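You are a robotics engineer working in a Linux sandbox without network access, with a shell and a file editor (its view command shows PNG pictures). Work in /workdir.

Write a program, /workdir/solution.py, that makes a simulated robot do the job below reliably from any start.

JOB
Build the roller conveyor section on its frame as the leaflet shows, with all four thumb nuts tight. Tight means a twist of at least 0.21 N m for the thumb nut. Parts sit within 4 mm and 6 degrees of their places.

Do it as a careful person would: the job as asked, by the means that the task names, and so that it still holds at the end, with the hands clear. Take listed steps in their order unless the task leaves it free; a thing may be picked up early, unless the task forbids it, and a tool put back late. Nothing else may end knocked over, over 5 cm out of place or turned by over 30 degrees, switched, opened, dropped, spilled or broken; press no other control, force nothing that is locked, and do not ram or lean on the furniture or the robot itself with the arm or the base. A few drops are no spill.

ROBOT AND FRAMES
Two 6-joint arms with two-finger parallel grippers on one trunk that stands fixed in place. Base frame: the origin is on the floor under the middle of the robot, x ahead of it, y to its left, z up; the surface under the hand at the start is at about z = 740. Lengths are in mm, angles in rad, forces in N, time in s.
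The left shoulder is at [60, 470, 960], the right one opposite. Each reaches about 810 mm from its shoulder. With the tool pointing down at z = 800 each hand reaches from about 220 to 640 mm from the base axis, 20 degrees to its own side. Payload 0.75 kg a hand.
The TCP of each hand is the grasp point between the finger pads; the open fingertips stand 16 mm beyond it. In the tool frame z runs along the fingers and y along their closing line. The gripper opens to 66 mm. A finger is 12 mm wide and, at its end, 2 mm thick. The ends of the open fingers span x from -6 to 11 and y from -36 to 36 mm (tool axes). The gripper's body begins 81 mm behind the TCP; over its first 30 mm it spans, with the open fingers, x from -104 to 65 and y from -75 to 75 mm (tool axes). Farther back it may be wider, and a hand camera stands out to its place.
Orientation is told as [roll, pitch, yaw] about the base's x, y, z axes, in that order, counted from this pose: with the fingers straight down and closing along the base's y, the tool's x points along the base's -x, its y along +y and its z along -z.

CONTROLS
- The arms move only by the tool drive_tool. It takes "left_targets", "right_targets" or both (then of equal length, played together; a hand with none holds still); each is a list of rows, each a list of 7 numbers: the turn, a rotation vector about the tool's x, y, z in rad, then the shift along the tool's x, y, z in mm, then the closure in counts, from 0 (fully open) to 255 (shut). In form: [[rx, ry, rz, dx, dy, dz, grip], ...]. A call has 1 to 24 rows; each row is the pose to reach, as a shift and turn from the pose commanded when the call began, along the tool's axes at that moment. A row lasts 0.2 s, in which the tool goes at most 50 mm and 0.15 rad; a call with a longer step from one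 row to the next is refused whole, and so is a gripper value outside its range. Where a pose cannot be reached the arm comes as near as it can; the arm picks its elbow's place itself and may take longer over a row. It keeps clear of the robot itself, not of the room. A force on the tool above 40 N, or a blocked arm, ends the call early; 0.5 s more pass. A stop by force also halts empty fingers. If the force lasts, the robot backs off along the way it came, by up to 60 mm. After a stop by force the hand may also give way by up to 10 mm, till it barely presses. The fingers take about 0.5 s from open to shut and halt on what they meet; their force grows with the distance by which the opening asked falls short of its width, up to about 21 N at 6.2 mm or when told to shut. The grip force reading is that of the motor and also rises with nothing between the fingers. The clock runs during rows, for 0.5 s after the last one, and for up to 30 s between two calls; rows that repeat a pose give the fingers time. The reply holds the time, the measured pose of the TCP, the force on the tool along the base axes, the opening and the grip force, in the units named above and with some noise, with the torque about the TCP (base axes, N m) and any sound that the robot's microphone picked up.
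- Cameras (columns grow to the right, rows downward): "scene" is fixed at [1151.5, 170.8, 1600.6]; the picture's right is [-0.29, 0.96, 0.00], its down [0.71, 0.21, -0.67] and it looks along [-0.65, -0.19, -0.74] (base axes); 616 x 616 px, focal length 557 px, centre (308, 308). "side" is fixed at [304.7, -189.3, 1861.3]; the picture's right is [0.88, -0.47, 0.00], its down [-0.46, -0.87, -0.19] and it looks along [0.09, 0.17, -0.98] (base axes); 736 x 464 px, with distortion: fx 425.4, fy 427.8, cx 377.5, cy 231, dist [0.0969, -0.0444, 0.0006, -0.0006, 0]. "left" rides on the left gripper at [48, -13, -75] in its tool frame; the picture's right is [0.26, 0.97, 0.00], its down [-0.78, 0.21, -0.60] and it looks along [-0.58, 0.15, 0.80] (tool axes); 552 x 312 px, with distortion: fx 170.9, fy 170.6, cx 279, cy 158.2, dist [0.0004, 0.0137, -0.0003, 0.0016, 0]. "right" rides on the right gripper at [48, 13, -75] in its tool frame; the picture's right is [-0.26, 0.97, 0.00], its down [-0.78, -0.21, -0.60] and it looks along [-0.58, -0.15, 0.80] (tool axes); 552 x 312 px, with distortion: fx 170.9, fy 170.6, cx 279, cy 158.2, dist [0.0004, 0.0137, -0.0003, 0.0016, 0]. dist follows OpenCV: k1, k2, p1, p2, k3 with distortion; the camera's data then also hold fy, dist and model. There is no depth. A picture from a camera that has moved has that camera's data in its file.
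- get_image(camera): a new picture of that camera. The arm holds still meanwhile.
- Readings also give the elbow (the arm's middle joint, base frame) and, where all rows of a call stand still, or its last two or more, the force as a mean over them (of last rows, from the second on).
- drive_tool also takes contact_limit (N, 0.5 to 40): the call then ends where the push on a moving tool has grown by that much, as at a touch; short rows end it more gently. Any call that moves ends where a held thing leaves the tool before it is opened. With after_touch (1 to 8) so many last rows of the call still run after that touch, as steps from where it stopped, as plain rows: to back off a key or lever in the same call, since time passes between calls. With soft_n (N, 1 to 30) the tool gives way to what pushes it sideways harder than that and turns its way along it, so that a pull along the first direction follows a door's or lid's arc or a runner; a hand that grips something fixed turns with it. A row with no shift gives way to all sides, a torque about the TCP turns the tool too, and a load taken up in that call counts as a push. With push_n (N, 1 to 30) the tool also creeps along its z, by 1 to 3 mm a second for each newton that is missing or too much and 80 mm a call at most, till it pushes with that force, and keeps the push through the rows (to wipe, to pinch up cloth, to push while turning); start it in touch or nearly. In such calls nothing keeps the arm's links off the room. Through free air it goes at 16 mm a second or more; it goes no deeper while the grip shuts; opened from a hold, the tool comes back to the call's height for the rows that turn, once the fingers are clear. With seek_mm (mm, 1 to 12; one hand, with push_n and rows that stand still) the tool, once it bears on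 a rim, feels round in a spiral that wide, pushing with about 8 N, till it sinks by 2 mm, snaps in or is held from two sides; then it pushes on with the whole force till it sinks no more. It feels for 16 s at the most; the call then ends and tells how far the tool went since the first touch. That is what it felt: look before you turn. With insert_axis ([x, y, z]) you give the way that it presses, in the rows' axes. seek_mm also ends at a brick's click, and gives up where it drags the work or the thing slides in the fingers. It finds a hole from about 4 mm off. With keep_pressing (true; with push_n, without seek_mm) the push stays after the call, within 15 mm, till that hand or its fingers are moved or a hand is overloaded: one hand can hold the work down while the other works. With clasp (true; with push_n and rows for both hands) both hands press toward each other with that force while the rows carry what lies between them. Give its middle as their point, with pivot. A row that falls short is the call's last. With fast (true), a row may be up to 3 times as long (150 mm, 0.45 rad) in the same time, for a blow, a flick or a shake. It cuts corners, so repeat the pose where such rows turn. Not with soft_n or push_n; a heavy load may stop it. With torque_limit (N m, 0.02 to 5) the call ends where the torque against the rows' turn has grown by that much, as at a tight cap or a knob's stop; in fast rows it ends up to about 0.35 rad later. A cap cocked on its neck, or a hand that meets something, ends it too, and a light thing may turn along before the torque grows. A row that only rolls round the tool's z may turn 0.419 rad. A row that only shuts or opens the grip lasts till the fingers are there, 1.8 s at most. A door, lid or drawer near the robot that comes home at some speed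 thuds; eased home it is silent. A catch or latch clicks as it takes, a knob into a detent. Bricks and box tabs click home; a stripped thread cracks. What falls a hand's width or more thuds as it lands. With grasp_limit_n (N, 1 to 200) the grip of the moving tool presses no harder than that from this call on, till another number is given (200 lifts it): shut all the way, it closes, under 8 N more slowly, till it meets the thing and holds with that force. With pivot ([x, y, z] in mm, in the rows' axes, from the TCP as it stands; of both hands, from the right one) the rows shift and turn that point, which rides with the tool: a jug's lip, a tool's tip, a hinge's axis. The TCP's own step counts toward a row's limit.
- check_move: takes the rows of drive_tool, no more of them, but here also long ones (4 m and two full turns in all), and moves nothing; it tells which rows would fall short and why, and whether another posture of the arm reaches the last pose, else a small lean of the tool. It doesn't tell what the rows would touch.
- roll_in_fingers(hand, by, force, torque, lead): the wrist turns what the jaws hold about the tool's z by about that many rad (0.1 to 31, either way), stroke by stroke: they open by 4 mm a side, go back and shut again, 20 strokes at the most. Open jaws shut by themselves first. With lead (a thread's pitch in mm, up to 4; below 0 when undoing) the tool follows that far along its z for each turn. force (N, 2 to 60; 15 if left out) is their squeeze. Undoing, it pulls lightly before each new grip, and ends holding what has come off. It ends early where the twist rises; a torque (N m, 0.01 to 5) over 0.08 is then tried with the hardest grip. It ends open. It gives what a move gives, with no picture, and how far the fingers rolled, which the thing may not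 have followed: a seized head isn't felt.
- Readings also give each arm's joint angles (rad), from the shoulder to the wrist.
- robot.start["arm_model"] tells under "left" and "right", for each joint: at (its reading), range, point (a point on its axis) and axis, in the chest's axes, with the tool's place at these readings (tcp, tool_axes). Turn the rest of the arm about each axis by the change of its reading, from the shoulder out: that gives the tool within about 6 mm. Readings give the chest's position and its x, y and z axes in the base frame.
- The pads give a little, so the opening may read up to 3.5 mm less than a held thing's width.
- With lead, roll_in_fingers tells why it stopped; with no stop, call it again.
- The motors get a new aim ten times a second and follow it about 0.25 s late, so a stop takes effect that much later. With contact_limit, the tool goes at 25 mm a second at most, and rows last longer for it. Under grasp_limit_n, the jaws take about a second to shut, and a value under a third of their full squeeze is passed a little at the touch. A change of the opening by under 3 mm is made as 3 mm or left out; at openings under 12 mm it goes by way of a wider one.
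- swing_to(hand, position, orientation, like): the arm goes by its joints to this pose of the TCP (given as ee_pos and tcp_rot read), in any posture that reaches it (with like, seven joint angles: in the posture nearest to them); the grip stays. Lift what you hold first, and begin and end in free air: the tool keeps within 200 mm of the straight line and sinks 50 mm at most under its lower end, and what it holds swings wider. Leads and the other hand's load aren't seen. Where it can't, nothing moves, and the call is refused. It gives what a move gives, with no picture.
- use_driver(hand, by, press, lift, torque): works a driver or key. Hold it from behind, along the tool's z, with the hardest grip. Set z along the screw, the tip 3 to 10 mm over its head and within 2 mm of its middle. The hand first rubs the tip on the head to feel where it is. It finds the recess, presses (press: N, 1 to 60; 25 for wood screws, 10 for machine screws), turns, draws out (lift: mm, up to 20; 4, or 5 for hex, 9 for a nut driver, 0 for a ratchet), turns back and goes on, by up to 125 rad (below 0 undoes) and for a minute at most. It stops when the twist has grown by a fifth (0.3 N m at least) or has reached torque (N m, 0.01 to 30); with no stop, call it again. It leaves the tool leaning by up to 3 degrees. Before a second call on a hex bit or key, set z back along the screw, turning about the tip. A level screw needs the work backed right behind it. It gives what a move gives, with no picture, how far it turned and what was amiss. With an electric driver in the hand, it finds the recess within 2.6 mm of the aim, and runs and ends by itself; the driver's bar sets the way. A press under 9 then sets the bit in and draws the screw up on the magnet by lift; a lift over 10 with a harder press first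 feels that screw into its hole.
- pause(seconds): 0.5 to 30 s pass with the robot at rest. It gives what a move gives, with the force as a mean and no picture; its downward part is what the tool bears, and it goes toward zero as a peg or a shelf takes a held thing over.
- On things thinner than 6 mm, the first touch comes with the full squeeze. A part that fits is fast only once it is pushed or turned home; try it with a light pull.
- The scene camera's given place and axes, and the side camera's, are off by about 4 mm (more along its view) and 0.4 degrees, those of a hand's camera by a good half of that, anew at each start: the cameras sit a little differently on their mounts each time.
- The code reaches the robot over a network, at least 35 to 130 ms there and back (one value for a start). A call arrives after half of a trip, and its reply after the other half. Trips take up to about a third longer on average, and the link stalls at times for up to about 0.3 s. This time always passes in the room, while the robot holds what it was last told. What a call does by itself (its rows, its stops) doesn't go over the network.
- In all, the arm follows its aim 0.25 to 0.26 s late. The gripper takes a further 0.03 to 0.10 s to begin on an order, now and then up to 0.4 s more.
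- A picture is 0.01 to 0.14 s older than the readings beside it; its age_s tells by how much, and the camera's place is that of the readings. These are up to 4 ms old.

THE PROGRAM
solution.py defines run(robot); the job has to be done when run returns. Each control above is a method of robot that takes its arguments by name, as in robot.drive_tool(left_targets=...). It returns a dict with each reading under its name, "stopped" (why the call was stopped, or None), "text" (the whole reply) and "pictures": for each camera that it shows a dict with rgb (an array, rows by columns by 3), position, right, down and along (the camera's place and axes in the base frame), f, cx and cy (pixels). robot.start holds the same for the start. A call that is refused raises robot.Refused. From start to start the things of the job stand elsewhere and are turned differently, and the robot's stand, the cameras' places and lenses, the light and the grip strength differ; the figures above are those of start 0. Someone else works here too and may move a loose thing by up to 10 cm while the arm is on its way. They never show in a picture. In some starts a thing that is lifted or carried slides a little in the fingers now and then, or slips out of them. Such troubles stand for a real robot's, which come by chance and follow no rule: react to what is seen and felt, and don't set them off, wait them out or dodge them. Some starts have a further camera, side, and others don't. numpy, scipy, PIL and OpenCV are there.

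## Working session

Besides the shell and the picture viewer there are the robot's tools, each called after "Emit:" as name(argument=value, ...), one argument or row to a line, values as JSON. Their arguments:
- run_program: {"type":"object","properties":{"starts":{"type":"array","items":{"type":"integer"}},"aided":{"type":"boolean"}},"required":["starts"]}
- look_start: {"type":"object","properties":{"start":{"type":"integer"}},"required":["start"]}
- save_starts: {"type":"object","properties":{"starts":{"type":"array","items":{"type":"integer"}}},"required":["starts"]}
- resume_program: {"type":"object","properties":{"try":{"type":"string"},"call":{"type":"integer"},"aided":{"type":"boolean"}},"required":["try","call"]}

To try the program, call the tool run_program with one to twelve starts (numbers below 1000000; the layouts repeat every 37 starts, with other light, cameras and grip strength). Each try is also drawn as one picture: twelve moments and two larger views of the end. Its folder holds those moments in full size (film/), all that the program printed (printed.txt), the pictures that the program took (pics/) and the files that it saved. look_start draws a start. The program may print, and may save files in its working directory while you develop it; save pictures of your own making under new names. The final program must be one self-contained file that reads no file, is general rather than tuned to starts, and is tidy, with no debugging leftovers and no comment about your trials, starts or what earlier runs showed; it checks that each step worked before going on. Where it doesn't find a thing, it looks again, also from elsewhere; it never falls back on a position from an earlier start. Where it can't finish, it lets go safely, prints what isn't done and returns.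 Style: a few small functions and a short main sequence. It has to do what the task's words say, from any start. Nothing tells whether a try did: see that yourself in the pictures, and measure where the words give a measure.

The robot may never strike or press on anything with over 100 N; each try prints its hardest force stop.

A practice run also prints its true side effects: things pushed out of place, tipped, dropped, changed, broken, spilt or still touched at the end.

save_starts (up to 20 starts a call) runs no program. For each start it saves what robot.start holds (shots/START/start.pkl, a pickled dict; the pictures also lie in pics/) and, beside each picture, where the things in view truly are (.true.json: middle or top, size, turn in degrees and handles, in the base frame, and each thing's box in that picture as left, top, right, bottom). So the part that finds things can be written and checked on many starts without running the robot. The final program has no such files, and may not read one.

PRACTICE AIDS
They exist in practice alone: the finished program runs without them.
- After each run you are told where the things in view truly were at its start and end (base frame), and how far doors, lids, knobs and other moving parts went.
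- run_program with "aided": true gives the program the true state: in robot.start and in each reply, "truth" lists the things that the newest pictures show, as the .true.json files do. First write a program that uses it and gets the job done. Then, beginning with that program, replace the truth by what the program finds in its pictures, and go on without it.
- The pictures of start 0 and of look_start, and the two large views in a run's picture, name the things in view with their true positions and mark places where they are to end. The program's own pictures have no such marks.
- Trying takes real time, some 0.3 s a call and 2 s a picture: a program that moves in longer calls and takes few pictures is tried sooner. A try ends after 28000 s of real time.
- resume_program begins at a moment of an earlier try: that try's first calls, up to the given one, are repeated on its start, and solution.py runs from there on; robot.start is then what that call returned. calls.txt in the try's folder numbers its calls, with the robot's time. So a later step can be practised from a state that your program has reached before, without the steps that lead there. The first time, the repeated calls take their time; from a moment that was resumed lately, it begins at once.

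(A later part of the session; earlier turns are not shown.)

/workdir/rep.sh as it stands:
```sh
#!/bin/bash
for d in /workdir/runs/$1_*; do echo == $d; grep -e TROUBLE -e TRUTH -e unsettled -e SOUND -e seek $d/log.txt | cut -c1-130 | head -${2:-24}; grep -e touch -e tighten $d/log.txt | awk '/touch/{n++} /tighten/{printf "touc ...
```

Emit:
run_program(
  starts=[38,39,42,44,45,46],
  aided=true,
)

```text
start 38: the program ran to its end; ended at 1650 s after 963 calls; force stops 0; side effects: none; picture: runs/040_start38/film.png
truly, at the start (base frame, mm): steel roller middle [443.0, 345.0, 761.0], turned 0.0 degrees; steel roller middle [551.0, 345.0, 761.0], turned 180.0 degrees; steel roller middle [599.0, 345.0, 761.0], turned 0.0 degrees; brake roller middle [495.0, 345.0, 761.0], turned 0.0 degrees; steel roller middle [703.0, 345.0, 761.0], turned 0.0 degrees; brake roller middle [651.0, 345.0, 761.0], turned 0.0 degrees; end stop middle [620.0, -315.0, 789.0], turned -90.0 degrees; guide bar middle [607.0, -439.0, 748.0], turned -15.0 degrees; guide bar middle [591.0, -230.0, 748.0], turned 3.0 degrees; thumb nut middle [454.0, 165.0, 748.0], turned -177.0 degrees; thumb nut middle [385.0, 358.0, 748.0], turned -147.0 degrees; thumb nut middle [432.0, -16.0, 748.0], turned 138.0 degrees; thumb nut middle [401.0, 149.0, 748.0], turned -158.0 degrees; conveyor frame middle [600.0, 50.0, 777.0], turned -90.0 degrees
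truly, at the end (base frame, mm): steel roller middle [591.0, 84.0, 780.0], turned 90.0 degrees; steel roller middle [592.0, 135.0, 780.0], turned -90.0 degrees; steel roller middle [592.0, -15.0, 780.0], turned -91.0 degrees; brake roller middle [589.0, -65.0, 780.0], turned -90.0 degrees; steel roller middle [593.0, 184.0, 780.0], turned -90.0 degrees; brake roller middle [590.0, 36.0, 780.0], turned -90.0 degrees; end stop middle [591.0, -102.0, 791.0], turned -91.0 degrees; guide bar middle [680.0, 50.0, 796.0], turned -91.0 degrees; guide bar middle [503.0, 51.0, 796.0], turned -90.0 degrees; thumb nut middle [681.0, 159.0, 812.0], turned 104.0 degrees; thumb nut middle [503.0, 160.0, 812.0], turned 116.0 degrees; thumb nut middle [501.0, -60.0, 812.0], turned -129.0 degrees; thumb nut middle [679.0, -61.0, 812.0], turned 171.0 degrees
Setback: the right arm was stopped: stopped in row 7 (right hand): the held thing left the tool; the commanded pose is now the measured one
calls 963 cpu 60

start 39: the program ran to its end; ended at 1655 s after 971 calls; force stops 0; side effects: none; picture: runs/040_start39/film.png
truly, at the start (base frame, mm): steel roller middle [393.0, 245.0, 761.0], turned 0.0 degrees; steel roller middle [501.0, 245.0, 761.0], turned 180.0 degrees; steel roller middle [549.0, 245.0, 761.0], turned 0.0 degrees; brake roller middle [445.0, 245.0, 761.0], turned 0.0 degrees; steel roller middle [653.0, 245.0, 761.0], turned 0.0 degrees; brake roller middle [601.0, 245.0, 761.0], turned 0.0 degrees; end stop middle [570.0, -415.0, 789.0], turned -90.0 degrees; guide bar middle [544.0, -286.0, 748.0], turned -1.0 degrees; guide bar middle [544.0, -354.0, 748.0], turned -177.0 degrees; thumb nut middle [333.0, 242.0, 748.0], turned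 37.0 degrees; thumb nut middle [383.0, -22.0, 748.0], turned -139.0 degrees; thumb nut middle [403.0, -176.0, 748.0], turned -146.0 degrees; thumb nut middle [340.0, -199.0, 748.0], turned -173.0 degrees; conveyor frame middle [550.0, -50.0, 777.0], turned -90.0 degrees
truly, at the end (base frame, mm): steel roller middle [544.0, -14.0, 780.0], turned 90.0 degrees; steel roller middle [543.0, 37.0, 780.0], turned -90.0 degrees; steel roller middle [543.0, -113.0, 780.0], turned -90.0 degrees; brake roller middle [542.0, -164.0, 780.0], turned 90.0 degrees; steel roller middle [542.0, 87.0, 780.0], turned -90.0 degrees; brake roller middle [544.0, -63.0, 780.0], turned -90.0 degrees; end stop middle [544.0, -200.0, 791.0], turned -90.0 degrees; guide bar middle [455.0, -48.0, 796.0], turned -90.0 degrees; guide bar middle [632.0, -47.0, 796.0], turned 90.0 degrees; thumb nut middle [454.0, 62.0, 812.0], turned -35.0 degrees; thumb nut middle [632.0, 62.0, 812.0], turned -145.0 degrees; thumb nut middle [632.0, -158.0, 812.0], turned -114.0 degrees; thumb nut middle [454.0, -158.0, 812.0], turned -155.0 degrees
calls 971 cpu 51

start 42: the program ran to its end; ended at 1529 s after 933 calls; force stops 0; side effects: none; picture: runs/040_start42/film.png
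truly, at the start (base frame, mm): steel roller middle [343.0, 345.0, 761.0], turned 0.0 degrees; steel roller middle [451.0, 345.0, 761.0], turned 180.0 degrees; steel roller middle [499.0, 345.0, 761.0], turned 0.0 degrees; brake roller middle [395.0, 345.0, 761.0], turned 0.0 degrees; steel roller middle [603.0, 345.0, 761.0], turned 0.0 degrees; brake roller middle [551.0, 345.0, 761.0], turned 0.0 degrees; end stop middle [520.0, -315.0, 789.0], turned -90.0 degrees; guide bar middle [489.0, -180.0, 748.0], turned 3.0 degrees; guide bar middle [463.0, -249.0, 748.0], turned 0.0 degrees; thumb nut middle [313.0, 223.0, 748.0], turned 33.0 degrees; thumb nut middle [644.0, 194.0, 748.0], turned -95.0 degrees; thumb nut middle [297.0, 94.0, 748.0], turned -7.0 degrees; thumb nut middle [321.0, -8.0, 748.0], turned 88.0 degrees; conveyor frame middle [500.0, 50.0, 777.0], turned -90.0 degrees
truly, at the end (base frame, mm): steel roller middle [492.0, 83.0, 780.0], turned 90.0 degrees; steel roller middle [494.0, 134.0, 780.0], turned -90.0 degrees; steel roller middle [491.0, -16.0, 780.0], turned -90.0 degrees; brake roller middle [491.0, -67.0, 780.0], turned 90.0 degrees; steel roller middle [494.0, 183.0, 780.0], turned 90.0 degrees; brake roller middle [492.0, 33.0, 780.0], turned 90.0 degrees; end stop middle [490.0, -103.0, 791.0], turned -91.0 degrees; guide bar middle [403.0, 50.0, 796.0], turned -90.0 degrees; guide bar middle [582.0, 49.0, 796.0], turned -90.0 degrees; thumb nut middle [404.0, 159.0, 812.0], turned -44.0 degrees; thumb nut middle [582.0, 158.0, 812.0], turned -143.0 degrees; thumb nut middle [580.0, -62.0, 812.0], turned 52.0 degrees; thumb nut middle [402.0, -61.0, 812.0], turned 93.0 degrees
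Setback: the right arm was stopped: stopped in row 7 (right hand): the held thing left the tool; the commanded pose is now the measured one
calls 933 cpu 54

start 44: the program ran to its end; ended at 1615 s after 937 calls; force stops 1, the hardest at 119 N; side effects: none; picture: runs/040_start44/film.png
truly, at the start (base frame, mm): steel roller middle [393.0, 295.0, 761.0], turned 0.0 degrees; steel roller middle [501.0, 295.0, 761.0], turned 180.0 degrees; steel roller middle [549.0, 295.0, 761.0], turned 0.0 degrees; brake roller middle [445.0, 295.0, 761.0], turned 0.0 degrees; steel roller middle [653.0, 295.0, 761.0], turned 0.0 degrees; brake roller middle [601.0, 295.0, 761.0], turned 0.0 degrees; end stop middle [570.0, -365.0, 789.0], turned -90.0 degrees; guide bar middle [561.0, -214.0, 748.0], turned 2.0 degrees; guide bar middle [498.0, -303.0, 748.0], turned 2.0 degrees; thumb nut middle [403.0, -142.0, 748.0], turned 174.0 degrees; thumb nut middle [340.0, 151.0, 748.0], turned -41.0 degrees; thumb nut middle [405.0, 64.0, 748.0], turned 120.0 degrees; thumb nut middle [357.0, -23.0, 748.0], turned -174.0 degrees; conveyor frame middle [550.0, 0.0, 777.0], turned -90.0 degrees
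truly, at the end (base frame, mm): steel roller middle [400.0, -122.0, 786.0], turned 49.0 degrees; steel roller middle [427.0, -89.0, 792.0], turned 87.0 degrees; steel roller middle [330.0, -186.0, 780.0], turned 43.0 degrees; brake roller middle [293.0, -219.0, 780.0], turned -137.0 degrees; steel roller middle [478.0, -51.0, 780.0], turned -138.0 degrees; brake roller middle [365.0, -150.0, 780.0], turned 43.0 degrees; end stop middle [266.0, -245.0, 791.0], turned -137.0 degrees; guide bar middle [306.0, -60.0, 802.0], turned -146.0 degrees; guide bar middle [438.0, -207.0, 796.0], turned -138.0 degrees; thumb nut middle [236.0, -150.0, 812.0], turned 147.0 degrees; thumb nut middle [201.0, -24.0, 54.0], turned -35.0 degrees; thumb nut middle [445.0, 529.0, 748.0], turned 151.0 degrees; thumb nut middle [357.0, -281.0, 812.0], turned 173.0 degrees; conveyor frame middle [377.0, -141.0, 777.0], turned -137.0 degrees
Setback: a thumb nut does not run down its stud
Setback: a thumb nut does not get tight
Setback: the frame was not found
Setback: the frame was not found
Setback: the frame was not found
Setback: the frame is not where it was
Not done: thumb nut to the stud at -89, +110; thumb nut to the stud at +89, +110
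calls 937 cpu 102

start 45: the program ran to its end; ended at 1545 s after 937 calls; force stops 0; side effects: none; picture: runs/040_start45/film.png
truly, at the start (base frame, mm): steel roller middle [393.0, 245.0, 761.0], turned 0.0 degrees; steel roller middle [501.0, 245.0, 761.0], turned 180.0 degrees; steel roller middle [549.0, 245.0, 761.0], turned 0.0 degrees; brake roller middle [445.0, 245.0, 761.0], turned 0.0 degrees; steel roller middle [653.0, 245.0, 761.0], turned 0.0 degrees; brake roller middle [601.0, 245.0, 761.0], turned 0.0 degrees; end stop middle [570.0, -415.0, 789.0], turned -90.0 degrees; guide bar middle [487.0, -273.0, 748.0], turned 5.0 degrees; guide bar middle [535.0, -342.0, 748.0], turned 2.0 degrees; thumb nut middle [388.0, -6.0, 748.0], turned -80.0 degrees; thumb nut middle [406.0, 123.0, 748.0], turned 178.0 degrees; thumb nut middle [371.0, -73.0, 748.0], turned -31.0 degrees; thumb nut middle [333.0, 36.0, 748.0], turned -26.0 degrees; conveyor frame middle [550.0, -50.0, 777.0], turned -90.0 degrees
truly, at the end (base frame, mm): steel roller middle [543.0, -13.0, 780.0], turned 90.0 degrees; steel roller middle [543.0, 37.0, 780.0], turned -90.0 degrees; steel roller middle [544.0, -112.0, 780.0], turned -90.0 degrees; brake roller middle [544.0, -162.0, 780.0], turned 90.0 degrees; steel roller middle [543.0, 87.0, 780.0], turned 90.0 degrees; brake roller middle [543.0, -63.0, 780.0], turned 90.0 degrees; end stop middle [544.0, -199.0, 791.0], turned -90.0 degrees; guide bar middle [455.0, -47.0, 796.0], turned -90.0 degrees; guide bar middle [632.0, -48.0, 796.0], turned -90.0 degrees; thumb nut middle [633.0, -157.0, 812.0], turned -66.0 degrees; thumb nut middle [453.0, 62.0, 812.0], turned 116.0 degrees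; thumb nut middle [455.0, -158.0, 812.0], turned -25.0 degrees; thumb nut middle [631.0, 63.0, 812.0], turned -72.0 degrees
calls 937 cpu 54

start 46: the program ran to its end; ended at 1856 s after 1103 calls; force stops 0; side effects: none; picture: runs/040_start46/film.png
truly, at the start (base frame, mm): steel roller middle [343.0, 295.0, 761.0], turned 0.0 degrees; steel roller middle [451.0, 295.0, 761.0], turned 180.0 degrees; steel roller middle [499.0, 295.0, 761.0], turned 0.0 degrees; brake roller middle [395.0, 295.0, 761.0], turned 0.0 degrees; steel roller middle [603.0, 295.0, 761.0], turned 0.0 degrees; brake roller middle [551.0, 295.0, 761.0], turned 0.0 degrees; end stop middle [520.0, -365.0, 789.0], turned -90.0 degrees; guide bar middle [459.0, -219.0, 748.0], turned 4.0 degrees; guide bar middle [471.0, -304.0, 748.0], turned -5.0 degrees; thumb nut middle [311.0, 106.0, 748.0], turned 157.0 degrees; thumb nut middle [326.0, 25.0, 748.0], turned 10.0 degrees; thumb nut middle [294.0, -71.0, 748.0], turned 68.0 degrees; thumb nut middle [340.0, -141.0, 748.0], turned -170.0 degrees; conveyor frame middle [500.0, 0.0, 777.0], turned -90.0 degrees
truly, at the end (base frame, mm): steel roller middle [491.0, 33.0, 780.0], turned 89.0 degrees; steel roller middle [491.0, 83.0, 780.0], turned -91.0 degrees; steel roller middle [489.0, -66.0, 780.0], turned -91.0 degrees; brake roller middle [487.0, -117.0, 780.0], turned -91.0 degrees; steel roller middle [491.0, 133.0, 780.0], turned 89.0 degrees; brake roller middle [490.0, -17.0, 780.0], turned 89.0 degrees; end stop middle [487.0, -153.0, 791.0], turned -91.0 degrees; guide bar middle [401.0, -1.0, 796.0], turned -91.0 degrees; guide bar middle [579.0, -2.0, 796.0], turned -91.0 degrees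; thumb nut middle [402.0, 109.0, 812.0], turned 102.0 degrees; thumb nut middle [580.0, 108.0, 820.0], turned -5.0 degrees; thumb nut middle [578.0, -112.0, 812.0], turned 85.0 degrees; thumb nut middle [400.0, -111.0, 812.0], turned -157.0 degrees
Setback: the thumb nut does not go into its place
Setback: the left arm was stopped: stopped in row 9 (left hand): the held thing left the tool; the commanded pose is now the measured one
Setback: the thumb nut is not where it was
Setback: no arm can bring the thumb nut to its place
Not done: thumb nut to the stud at +89, +110
calls 1103 cpu 74
```

```bash
cd /workdir; ./rep.sh 040
```

```text
== /workdir/runs/040_start38
309 unsettled left [ 0.1 -0.2  0.  -0.8 -1.  -0.7] [52.6 59.5 39.5  0.   1.2  1. ] 0.00
361 TRUTH end stop [ 616. -316.  789.] -90.00 0
361 TROUBLE the right arm was stopped: stopped in row 7 (right hand): the held thing left the tool; the commanded pose is now the 
580 TRUTH brake roller [ 424. -207.  780.] -90.00 90
684 TRUTH steel roller [ 425. -157.  780.] -90.00 90
694 TRUTH brake roller [ 423. -107.  780.] -90.00 90
700 TRUTH steel roller [424. -58. 780.] 90.00 90
797 unsettled left [-0.2 -0.   0.1 -0.1  0.7  3.3] [57.4 42.7 69.5  0.1  1.2  1. ] 0.01
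882 TRUTH guide bar [514.  38. 796.] -91.00 0
893 TRUTH steel roller [425.  73. 780.] 89.00 90
899 TRUTH steel roller [425. -26. 780.] -91.00 90
899 TRUTH steel roller [427. 173. 780.] -91.00 90
906 TRUTH steel roller [426. 123. 780.] -91.00 90
touches 3; touches 7; touches 6; touches 6; 
== /workdir/runs/040_start39
674 TRUTH end stop [ 386. -236.  791.] -89.00 0
704 unsettled right [-0.2  0.   0.2  0.   0.5  2. ] [33.8 37.1 80.1  0.   1.1 -1. ] 0.01
868 unsettled left [-0.1  0.2  0.   0.4  0.9 -0.6] [42.4 47.2 58.6 -0.1  1.3 -0.9] 0.00
871 TRUTH guide bar [473.   7. 796.] 90.00 0
923 unsettled left [-0.5  0.3  0.4  0.1  2.4  3.2] [42.6 48.3 59.1 -0.1  1.3  1. ] 0.01
touches 16; touches 4; touches 5; touches 3; 
== /workdir/runs/040_start42
401 TRUTH guide bar [ 481. -181.  748.] -14.00 0
401 TROUBLE the right arm was stopped: stopped in row 7 (right hand): the held thing left the tool; the commanded pose is now the 
744 TRUTH thumb nut [ 465. -111.  812.] 52.00 0
744 TRUTH thumb nut [ 287. -111.  812.] 94.00 0
846 TRUTH guide bar [465.   1. 796.] -90.00 0
886 unsettled left [-0.2  0.2  0.2  0.6  0.8  3.4] [39.6 46.5 61.8  0.1  1.3  1. ] 0.01
touches 5; touches 3; touches 9; touches 3; 
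== /workdir/runs/040_start44
492 TRUTH steel roller [383. -59. 780.] 90.00 90
492 TRUTH steel roller [384.  -8. 780.] -90.00 90
492 TRUTH steel roller [ 383. -159.  780.] 90.00 90
492 TRUTH brake roller [ 385. -209.  780.] 90.00 90
492 TRUTH brake roller [ 383. -108.  780.] 90.00 90
492 TRUTH end stop [ 384. -245.  791.] -90.00 0
492 TRUTH guide bar [295. -93. 796.] -90.00 0
492 TRUTH guide bar [472. -92. 796.] -90.00 0
492 TRUTH conveyor frame [383. -93. 777.] -90.00 0
505 TRUTH steel roller [384.  42. 780.] -90.00 90
550 TRUTH guide bar [293. -95. 796.] -90.00 0
562 TROUBLE a thumb nut does not run down its stud
648 TRUTH brake roller [ 381. -110.  780.] 90.00 90
685 TRUTH brake roller [ 383. -211.  780.] 90.00 90
755 TRUTH thumb nut [ 471. -202.  812.] -161.00 0
815 TRUTH steel roller [380.  -9. 780.] -90.00 90
815 TRUTH steel roller [ 380. -159.  780.] 90.00 90
815 TRUTH steel roller [380.  41. 780.] -90.00 90
815 TRUTH end stop [ 380. -246.  791.] -90.00 0
821 TRUTH steel roller [ 399. -122.  787.] 49.00 93
821 TRUTH steel roller [426. -88. 794.] 82.00 97
821 TRUTH steel roller [ 329. -186.  780.] 39.00 89
821 TRUTH brake roller [ 292. -219.  782.] -169.00 91
821 TRUTH steel roller [477. -51. 781.] -136.00 89
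touches 10; touches 5; touches 21; 
== /workdir/runs/040_start45
543 TRUTH conveyor frame [386. -95. 777.] -90.00 0
641 TRUTH steel roller [386. -10. 780.] -90.00 90
761 unsettled left [-0.3  0.1  0.   0.   1.   2.4] [61.2 38.8 76.3  0.1  1.1  1. ] 0.01
886 unsettled left [-0.2 -0.1  0.2 -1.2  0.4  0.8] [39.8 48.1 59.3  0.1  1.2  1. ] 0.01
touches 5; touches 3; touches 4; touches 9; 
== /workdir/runs/040_start46
544 TRUTH conveyor frame [384. -46. 777.] -89.00 0
630 TRUTH brake roller [ 384. -161.  780.] -89.00 90
649 unsettled right [-0.7  0.4  0.1  1.6  2.4  3.4] [38.3 41.9 71.4 -0.   1.1 -1. ] 0.01
650 TRUTH brake roller [ 387. -160.  780.] -89.00 90
650 TRUTH end stop [ 389. -197.  791.] -89.00 0
650 TRUTH guide bar [297. -47. 796.] -89.00 0
650 TRUTH thumb nut [ 299. -157.  812.] -155.00 0
888 TROUBLE the thumb nut does not go into its place
978 TROUBLE the left arm was stopped: stopped in row 9 (left hand): the held thing left the tool; the commanded pose is now the me
1039 TROUBLE the thumb nut is not where it was
1071 TROUBLE no arm can bring the thumb nut to its place
touches 5; touches 3; touches 5; 
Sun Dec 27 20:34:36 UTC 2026
```

```bash
cd /workdir; d=runs/040_start44; awk '$1>=480 && $1<=640' $d/log.txt | grep -v -e TRUTH -e seated | cut -c1-130;  awk '$1>=745 && $1<=822' $d/log.txt | grep -v -e TRUTH | cut -c1-130; awk '$1>=808 && $1<=830' $d/forces.txt
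```

```text
487 slip? (0.50 31) (0.52 32) [-0.  -1.7  0.   0.1  0.1 -0.1] [ 0.1  2.9 -0.   1.1 -0.2 -1.1]
487 held (0.48 30) [-0.   0.   0.   0.8  0.1 -0.6] [0.1 0.1 0.1 0.6 0.2 0.8]
488 line [-0.5  0.2 18.9] 2.04
489 touch [0.  5.5] [1.1 7.9 7.7]
490 touch [ 0.  -5.5] [ 1.3 -5.9  7.9]
491 touch [-1.2 -1. ] [-0.8  0.3  7.5]
492 touch [ 0.  -1.1] [ 0.9 -0.2  7.6]
493 touch [-1.4 -2.6] [-1.3 -1.5  7.6]
494 touch [-0.2  0.4] [0.3 2.6 7.3]
495 touch [-0.1 -2.9] [ 1.3 -2.4  7.2]
496 touch [ 0.1 -0.1] [0.4 1.2 6.9]
497 touch [-0.7 -2.2] [ 0.6 -1.7  7.2]
498 touch [-2.9  0. ] [-3.  -0.2  4.7]
499 stroke 6.81 0.08 28.20 [-3.3 -3.6  3.8] False
505 stroke 5.71 0.02 27.90 [-2.   1.9  6.4] False
511 stroke 4.62 -0.02 27.70 [-2.   1.6  5.2] False
517 stroke 3.53 0.02 27.50 [-2.   1.   2.9] False
524 stroke 2.44 -0.01 27.70 [-2.1  0.8  2.1] False
531 stroke 1.35 0.02 27.70 [-2.2  1.2  1.3] False
538 stroke 0.27 0.04 27.10 [-1.5  1.6  0.6] False
544 stroke 0 0.05 27.90 [-2.7  0.6 -1.4] False
550 stroke 0 0.06 27.50 [-2.8  1.7 -1.6] False
556 stroke 0 -0.00 27.10 [-1.1  1.6 -0.9] False
562 TROUBLE a thumb nut does not run down its stud
595 FIT thumb nut [ -89. -110.] right 3.3 0.00 [ 0.   0.  11.5]
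598 sight thumb nut 0.68 [-0.  -0.   0.  -0.3  1.3 -0. ]
601 still thumb nut 0.50 [ 0.  -0.  -0.  -0.3  0.5  0. ]
604 stroke 0 0.10 28.20 [-0.   0.4 -0.7] False
610 STOP drive_tool stopped in row 13 (right hand): the torque grew by the amount asked; the commanded pose is
610 stroke 0 -0.20 27.90 [-0.7  0.3 -1.2] True
621 tighten [0.   0.14 0.15 0.19 0.23 0.24 0.39 0.43] 0.05
628 FIT thumb nut [  89. -110.] right 2.1 0.00 [ 0.   0.  11.5]
631 sight thumb nut 0.72 [ 0.   0.   0.  -0.2  0.3 -0.1]
634 still thumb nut 0.56 [-0.   0.   0.   0.3  0.1 -0.1]
745 touch [-1.3 -0.6] [ 0.9 -0.3  3.7]
746 touch [-2.2 -0.2] [-2.3  0.4  3.8]
747 touch [-1.8 -1.3] [-1.8 -2.1  3.7]
748 touch [-1.1  1. ] [1.5 1.7 3.5]
749 touch [-1.6  0.8] [-1.2  0.3  3.9]
750 touch [-0.9 -1.5] [-2.3 -2.6  3.7]
751 touch [-0.2 -1.2] [ 1.7 -0.9  3.8]
752 touch [-0.7 -1.3] [-0.5 -1.4  3.9]
753 touch [-1.1  2.1] [-0.1  1.9  3.7]
754 touch [-0.2 -2.3] [-0.1 -2.9  3.7]
755 touch [-2.   2.3] [-1.1  2.3  3.9]
756 touch [1.8 0.7] [4.4 1.4 4.1]
757 touch [1.3 0.4] [1.2 0.4 3.8]
758 touch [ 0.1 -2. ] [-0.9 -2.8  3.8]
766 slip? (0.60 38) (0.63 40) [ 0.   0.2 -0.  -0.1 -0.1  0. ] [-0.  -2.9  0.   1.   0.1 -0.9]
766 held (0.62 39) [ 0.   0.   0.  -0.1 -0.1 -0. ] [0.1 0.1 0.1 0.4 0.1 0.6]
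767 line [ 0.  -0.5 17.6] 1.31
768 touch [0.  5.5] [2.3 5.5 4.2]
769 touch [ 0.  -5.5] [-2.3 -6.9  4. ]
770 touch [0.  0.7] [2.  1.6 2.1]
771 stroke 6.99 -0.02 27.90 [-0.9  4.3  2.1] False
779 stroke 5.90 -0.03 28.40 [ 1.3 -0.9  8.6] False
785 stroke 4.81 0.03 28.60 [0.9 0.4 5.8] False
796 stroke 3.72 0.02 28.20 [0.6 0.3 6.5] False
802 stroke 2.63 -0.01 28.20 [ 1.2 -0.2  5.8] False
808 stroke 1.54 0.00 28.40 [0.8 0.4 3.5] False
815 stroke 0.45 -0.01 28.80 [ 1.6 -0.   2. ] False
821 STOP drive_tool stopped in row 11 (left hand): the force on the tool passed its limit at 119 N (the readin
821 SOUND heard: thud
821 stroke 0 0.04 25.70 [24.1 -3.5 65.1] True
808 drive l 14 p [289.  11. 825.] F [-1.  2. -0.] M [0.2 0.1 0. ] w 28.4 q [ 1.12  0.69  1.32 -0.04  1.11 -2.73]
809 drive l 2 p [288.  11. 826.] F [-4.  6. -2.] M [-0.2 -0.2 -0. ] w 28.4 q [ 1.12  0.69  1.32 -0.04  1.11 -2.74]
810 drive l 3 p [288.  10. 826.] F [ 2. -3. -0.] M [ 0.3  0.  -0. ] w 38.5 q [ 1.12  0.69  1.32 -0.04  1.11 -2.74]
811 drive l 14 p [289.  11. 827.] F [-2.  5. -1.] M [ 0.  0. -0.] w 38.5 q [ 1.12  0.69  1.31 -0.04  1.12  2.74]
812 drive l 2 p [289.  10. 824.] F [ 2. -3.  4.] M [0.2 0.1 0. ] w 38.5 q [ 1.12  0.7   1.31 -0.04  1.11  2.74]
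813 drive l 2 p [288.  10. 822.] F [ 5. -8. -4.] M [-0.1  0.1  0. ] w 38.5 q [ 1.13  0.7   1.32 -0.04  1.1   2.74]
814 drive l 3 p [287.  10. 823.] F [ 1. -4.  1.] M [0.2 0.1 0. ] w 29.0 q [ 1.13  0.7   1.32 -0.04  1.1   2.74]
815 drive l 14 p [290.  10. 824.] F [ 2. -4. -0.] M [0.2 0.  0. ] w 28.8 q [ 1.12  0.7   1.32 -0.04  1.1  -2.74]
816 drive l 2 p [290.  10. 824.] F [ 1. -4.  0.] M [ 0.3  0.1 -0. ] w 28.8 q [ 1.12  0.7   1.32 -0.04  1.1  -2.75]
817 drive l 3 p [290.  10. 824.] F [ 1. -3. -0.] M [ 0.3  0.  -0. ] w 37.8 q [ 1.12  0.7   1.32 -0.04  1.1  -2.75]
818 drive l 14 p [289.  10. 824.] F [ 1. -3. -0.] M [ 0.2  0.  -0. ] w 37.8 q [ 1.12  0.7   1.32 -0.04  1.1   2.74]
819 drive l 2 p [288.  10. 822.] F [ 1. -1.  4.] M [-0.1 -0.2 -0. ] w 37.8 q [ 1.12  0.7   1.32 -0.03  1.1   2.74]
820 drive l 3 p [288.  10. 822.] F [-2.  2. -0.] M [ 0.2  0.  -0. ] w 29.3 q [ 1.12  0.7   1.32 -0.03  1.1   2.74]
821 drive l 14 p [311.   8. 887.] F [ 1. -0. -4.] M [0.2 0.2 0. ] w 25.7 q [ 1.09  0.59  1.29 -0.06  1.14 -1.25]
822 drive l 2 p [312.   4. 907.] F [ 0.  0. -5.] M [-0.1  0.   0. ] w 25.7 q [ 1.1   0.55  1.29 -0.06  1.13 -1.24]
823 drive l 3 p [312.   1. 929.] F [ 4. -7. -3.] M [0.1 0.2 0. ] w 37.6 q [ 1.1   0.51  1.29 -0.07  1.13 -1.23]
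824 drive l 6 p [312.  -1. 930.] F [ 3. -6. -2.] M [ 0.2  0.1 -0. ] w 37.6 q [ 1.1   0.51  1.29 -0.07  1.13  0.98]
825 drive l 4 p [290.   1. 877.] F [ 1. -0.  3.] M [-0.2 -0.1 -0. ] w 37.6 q [ 1.13  0.61  1.29 -0.05  1.15  1.01]
826 drive l 2 p [290.   8. 853.] F [-0. -0.  2.] M [-0.2 -0.2 -0. ] w 37.6 q [ 1.12  0.65  1.3  -0.04  1.16  1.  ]
827 drive l 2 p [288.   9. 848.] F [-1.  3.  3.] M [-0.2 -0.  -0. ] w 37.6 q [ 1.12  0.66  1.3  -0.04  1.16  1.  ]
828 drive l 2 p [289.   9. 846.] F [ 2. -4.  3.] M [0.2 0.2 0. ] w 37.6 q [ 1.12  0.66  1.3  -0.04  1.15  1.01]
829 drive l 2 p [288.  11. 845.] F [-2.  3.  1.] M [-0.2 -0.2 -0. ] w 37.6 q [ 1.12  0.66  1.3  -0.04  1.16  1.  ]
830 drive l 2 p [288.   8. 826.] F [ 1. -1.  4.] M [ 0.2  0.1 -0. ] w 37.6 q [ 1.12  0.7   1.31 -0.04  1.11  1.  ]
```

```bash
cd /workdir; ls; cat build.sh; wc -l src/*; cat solution.py; cat exp1.py; cat hooks.py; cat rep.sh
```

```text
__pycache__
build.sh
cal1.pkl
cal1.py
cal2.py
cal3.pkl
cal3.py
cal4.py
cal5.pkl
cal5.py
conv.py
crop.py
dev.py
dry.py
dt.py
dt2.pkl
dt2.py
dt3.py
ed.py
exp1.py
exp2.py
explore.py
ff.py
fing.py
fr.py
grav.py
hooks.py
kin.py
lay.py
mont.py
ortho.py
pics
rep.sh
runs
sheet.py
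shots
solution.py
src
start0
t.py
tab.py
trk.py
v
#!/bin/bash
cd /workdir; cat src/[a-y]_*.py > conv.py
   85 src/a_geom.py
  265 src/b_arm.py
  118 src/c_view.py
  347 src/d_things.py
   80 src/e_find.py
   51 src/f_calib.py
  223 src/g_cell.py
   62 src/h_plan.py
  140 src/i_handle.py
   77 src/j_shift.py
  142 src/k_fit.py
  130 src/l_job.py
   47 src/m_main.py
 1767 total
import sys
sys.path.insert(0,'/workdir')
from exp1 import run
from hooks import *
RESUME=None
def run(robot):
    robot=Spy(robot); log=open('log.txt','w')
    def fmt(v):
        if isinstance(v,(float,np.floating)): return '%.2f'%v
        if isinstance(v,(tuple,list)): return '('+' '.join(map(fmt,v))+')'
        if isinstance(v,np.ndarray) and v.shape in((2,),(3,)): return str(v.round(1))
        if isinstance(v,np.ndarray) and v.shape==(6,): return str((v*[57.3,57.3,57.3,1,1,1]).round(1))
        return str(v)
    conv.LOG=lambda *a: print(robot.n,*map(fmt,a),file=log,flush=True); robot.log=conv.LOG
    conv.CHECKPOINT=lambda cell: dump(cell,'s%d.pkl'%robot.n)
    film=Film(robot); t=time.process_time()
    try:
        if RESUME:
            cell=restore(robot,'/workdir/runs/'+RESUME)
            if RESUME.startswith('034'):
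                for a in cell.arms: a.astray=True; a.extra_lag*=0
                for p in cell.parts:
                    if p.seat is not None: p.needs_turning=False
            if not attempt(cell,build,free_hands): conv.finish(cell)
        else: conv.run(robot)
    finally: film.flush(); print('calls',robot.n,'cpu %.0f'%(time.process_time()-t))
"""dev hooks"""
import conv, pickle, time, numpy as np, cv2, os, sys
from conv import *
np.set_printoptions(precision=2,suppress=True,linewidth=170)
class Spy:
    def __init__(s,robot): s.r=robot; s.start=robot.start; s.Refused=robot.Refused; s.n=0; s.F=[]; s.last=robot.start; s.log=print; s.watch(robot.start.get('truth') or [])
    def hands(s): return [(s.last[h+'_gripper_width'],np.array(s.last[h+'_ee_pos'])) for h in ('left','right')]
    def watch(s,truth):
        s.truth=truth; known=s.__dict__.setdefault('known',{})
        for t in truth:
            c=np.array(t['centre'],float); L=known.setdefault(t['name'],[])
            if not any(np.linalg.norm(c-o)<2.5 for o in L):
                L.append(c)
                if s.n>0 and not (any(w<40 and np.linalg.norm(c-p)<75 for w,p in s.hands()) or 'leaflet' in t['name'] and len(L)==1 or min(w for w,p in s.hands())>30 and max(w for w,p in s.hands())<45): s.log('TRUTH',t['name'],c.round(0),t.get('yaw'),t.get('tilt'))
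    def __getattr__(s,k):
        f=getattr(s.r,k)
        def g(**kw):
            s.__dict__.get("before",int)(); s.n+=1; r=f(**kw); s.last={**s.last,**r}
            if k=='drive_tool':
                for h in('left','right'):
                    if h+'_targets' in kw: s.F.append((r[h+'_joint angles'][3],np.linalg.norm(r[h+'_wrist_force'])))
            if k!='get_image':
                ff=s.__dict__.get('ff') or open('forces.txt','w'); s.ff=ff
                for h in('left','right'):
                    if h+'_targets' in kw or kw.get('hand')==h: print(s.n,k[:5],h[0],len(kw.get(h+'_targets',[])),'p',np.round(r[h+'_ee_pos']),'F',np.round(r[h+'_wrist_force']),'M',np.round(r[h+'_moment'],1),'w',r[h+'_gripper_width'],'q',np.delete(r[h+'_joint angles'],2).round(2),file=ff,flush=True)
            if r.get('truth'): s.watch(r['truth'])
            if r.get('stopped'): s.log('STOP',k,r['stopped'][:90])
            for l in r['text'].split('\n'):
                if 'sound' in l.lower() or 'hear' in l.lower(): s.log('SOUND',l[:150])
            return r
        return g
def overlay(v,things,k=2):
    im=cv2.resize((v.rgb*(.6+.4*v.usable[...,None])+(1-v.usable[...,None])*[0,25,0]).clip(0,255).astype(np.uint8)[:,:,::-1],None,fx=k,fy=k,interpolation=cv2.INTER_CUBIC)
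    for t in things:
        if not hasattr(t,'edges'): continue
        T=inverse(v.pose)@t.pose; E=t.edges_in(v,things)(T)
        if len(E):
            uv,n,ok=v.outline(T,E)
            for u in uv[ok]: cv2.circle(im,tuple(((u+.5)*k*16-8).astype(int)),14,(255,0,255) if isinstance(t,Frame) else (0,255,0),-1,cv2.LINE_AA,4)
    return im
def dump(cell,name):
    r=cell.robot; cell.robot=None
    for a in cell.arms: a.robot=None
    pickle.dump((cell,r.n),open(name,'wb')); cell.robot=r
    for a in cell.arms: a.robot=r
def restore(robot,path):
    cell,n=pickle.load(open(path,'rb')); cell.robot=robot; robot.n=n
    for a in cell.arms: a.robot=robot
    return cell
class Film:
    """keeps an overlay of each picture, drawn just before the next robot call"""
    def __init__(s,robot):
        s.ims=[]; s.v=None; orig=Cell.picture; ff=Cell.fit_frame
        def pic(c,arm):
            s.flush(); s.cell=c; s.v=orig(c,arm); s.n=robot.n; s.seen=None; return s.v
        def fit(c,v,*a):
            r=ff(c,v,*a); s.seen=r; return r
        Cell.picture=pic; Cell.fit_frame=fit; robot.before=s.flush
    def flush(s):
        if s.v is None: return
        c=s.cell; F=Frame(s.v.pose@s.seen[0] if s.seen else c.frame.pose)
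        c.carry_along(); im=overlay(s.v,[F]+c.parts+s.v.hands,1.45); cv2.putText(im,'%d'%s.n+(' %.2f/%d'%s.seen[2:] if s.seen else ''),(5,20),0,.6,(255,255,255),2); s.v=None
        cv2.imwrite('o%04d.jpg'%s.n,im)

def forces(robot):
    F=np.array(robot.F); print('force by elbow',[(lo,round(F[m,1].max())) for lo,hi in zip((0,.5,.6,.7,.8,1,1.5),(.5,.6,.7,.8,1,1.5,4)) if (m:=(F[:,0]>=lo)&(F[:,0]<hi)).any()])
def patch(cell):
    c=cell.calibration; c.sightings=[(a,j,s@at(z=-2),r,e) for a,j,s,r,e in c.sightings]
    for _ in range(3): c.improve()
    cell.frame.pose=flat(*c.places[-1])
def brief(r):
    keep=[l for l in r['text'].split('\n') if not any(k in l for k in ('left_','chest','_elbow','joint angles','tcp_rot','ee_pos'))]
    return ' | '.join(keep)
#!/bin/bash
for d in /workdir/runs/$1_*; do echo == $d; grep -e TROUBLE -e TRUTH -e unsettled -e SOUND -e seek $d/log.txt | cut -c1-130 | head -${2:-24}; grep -e touch -e tighten $d/log.txt | awk '/touch/{n++} /tighten/{printf "touches %d; ", n; n=0} END{print ""}'; done; date
```

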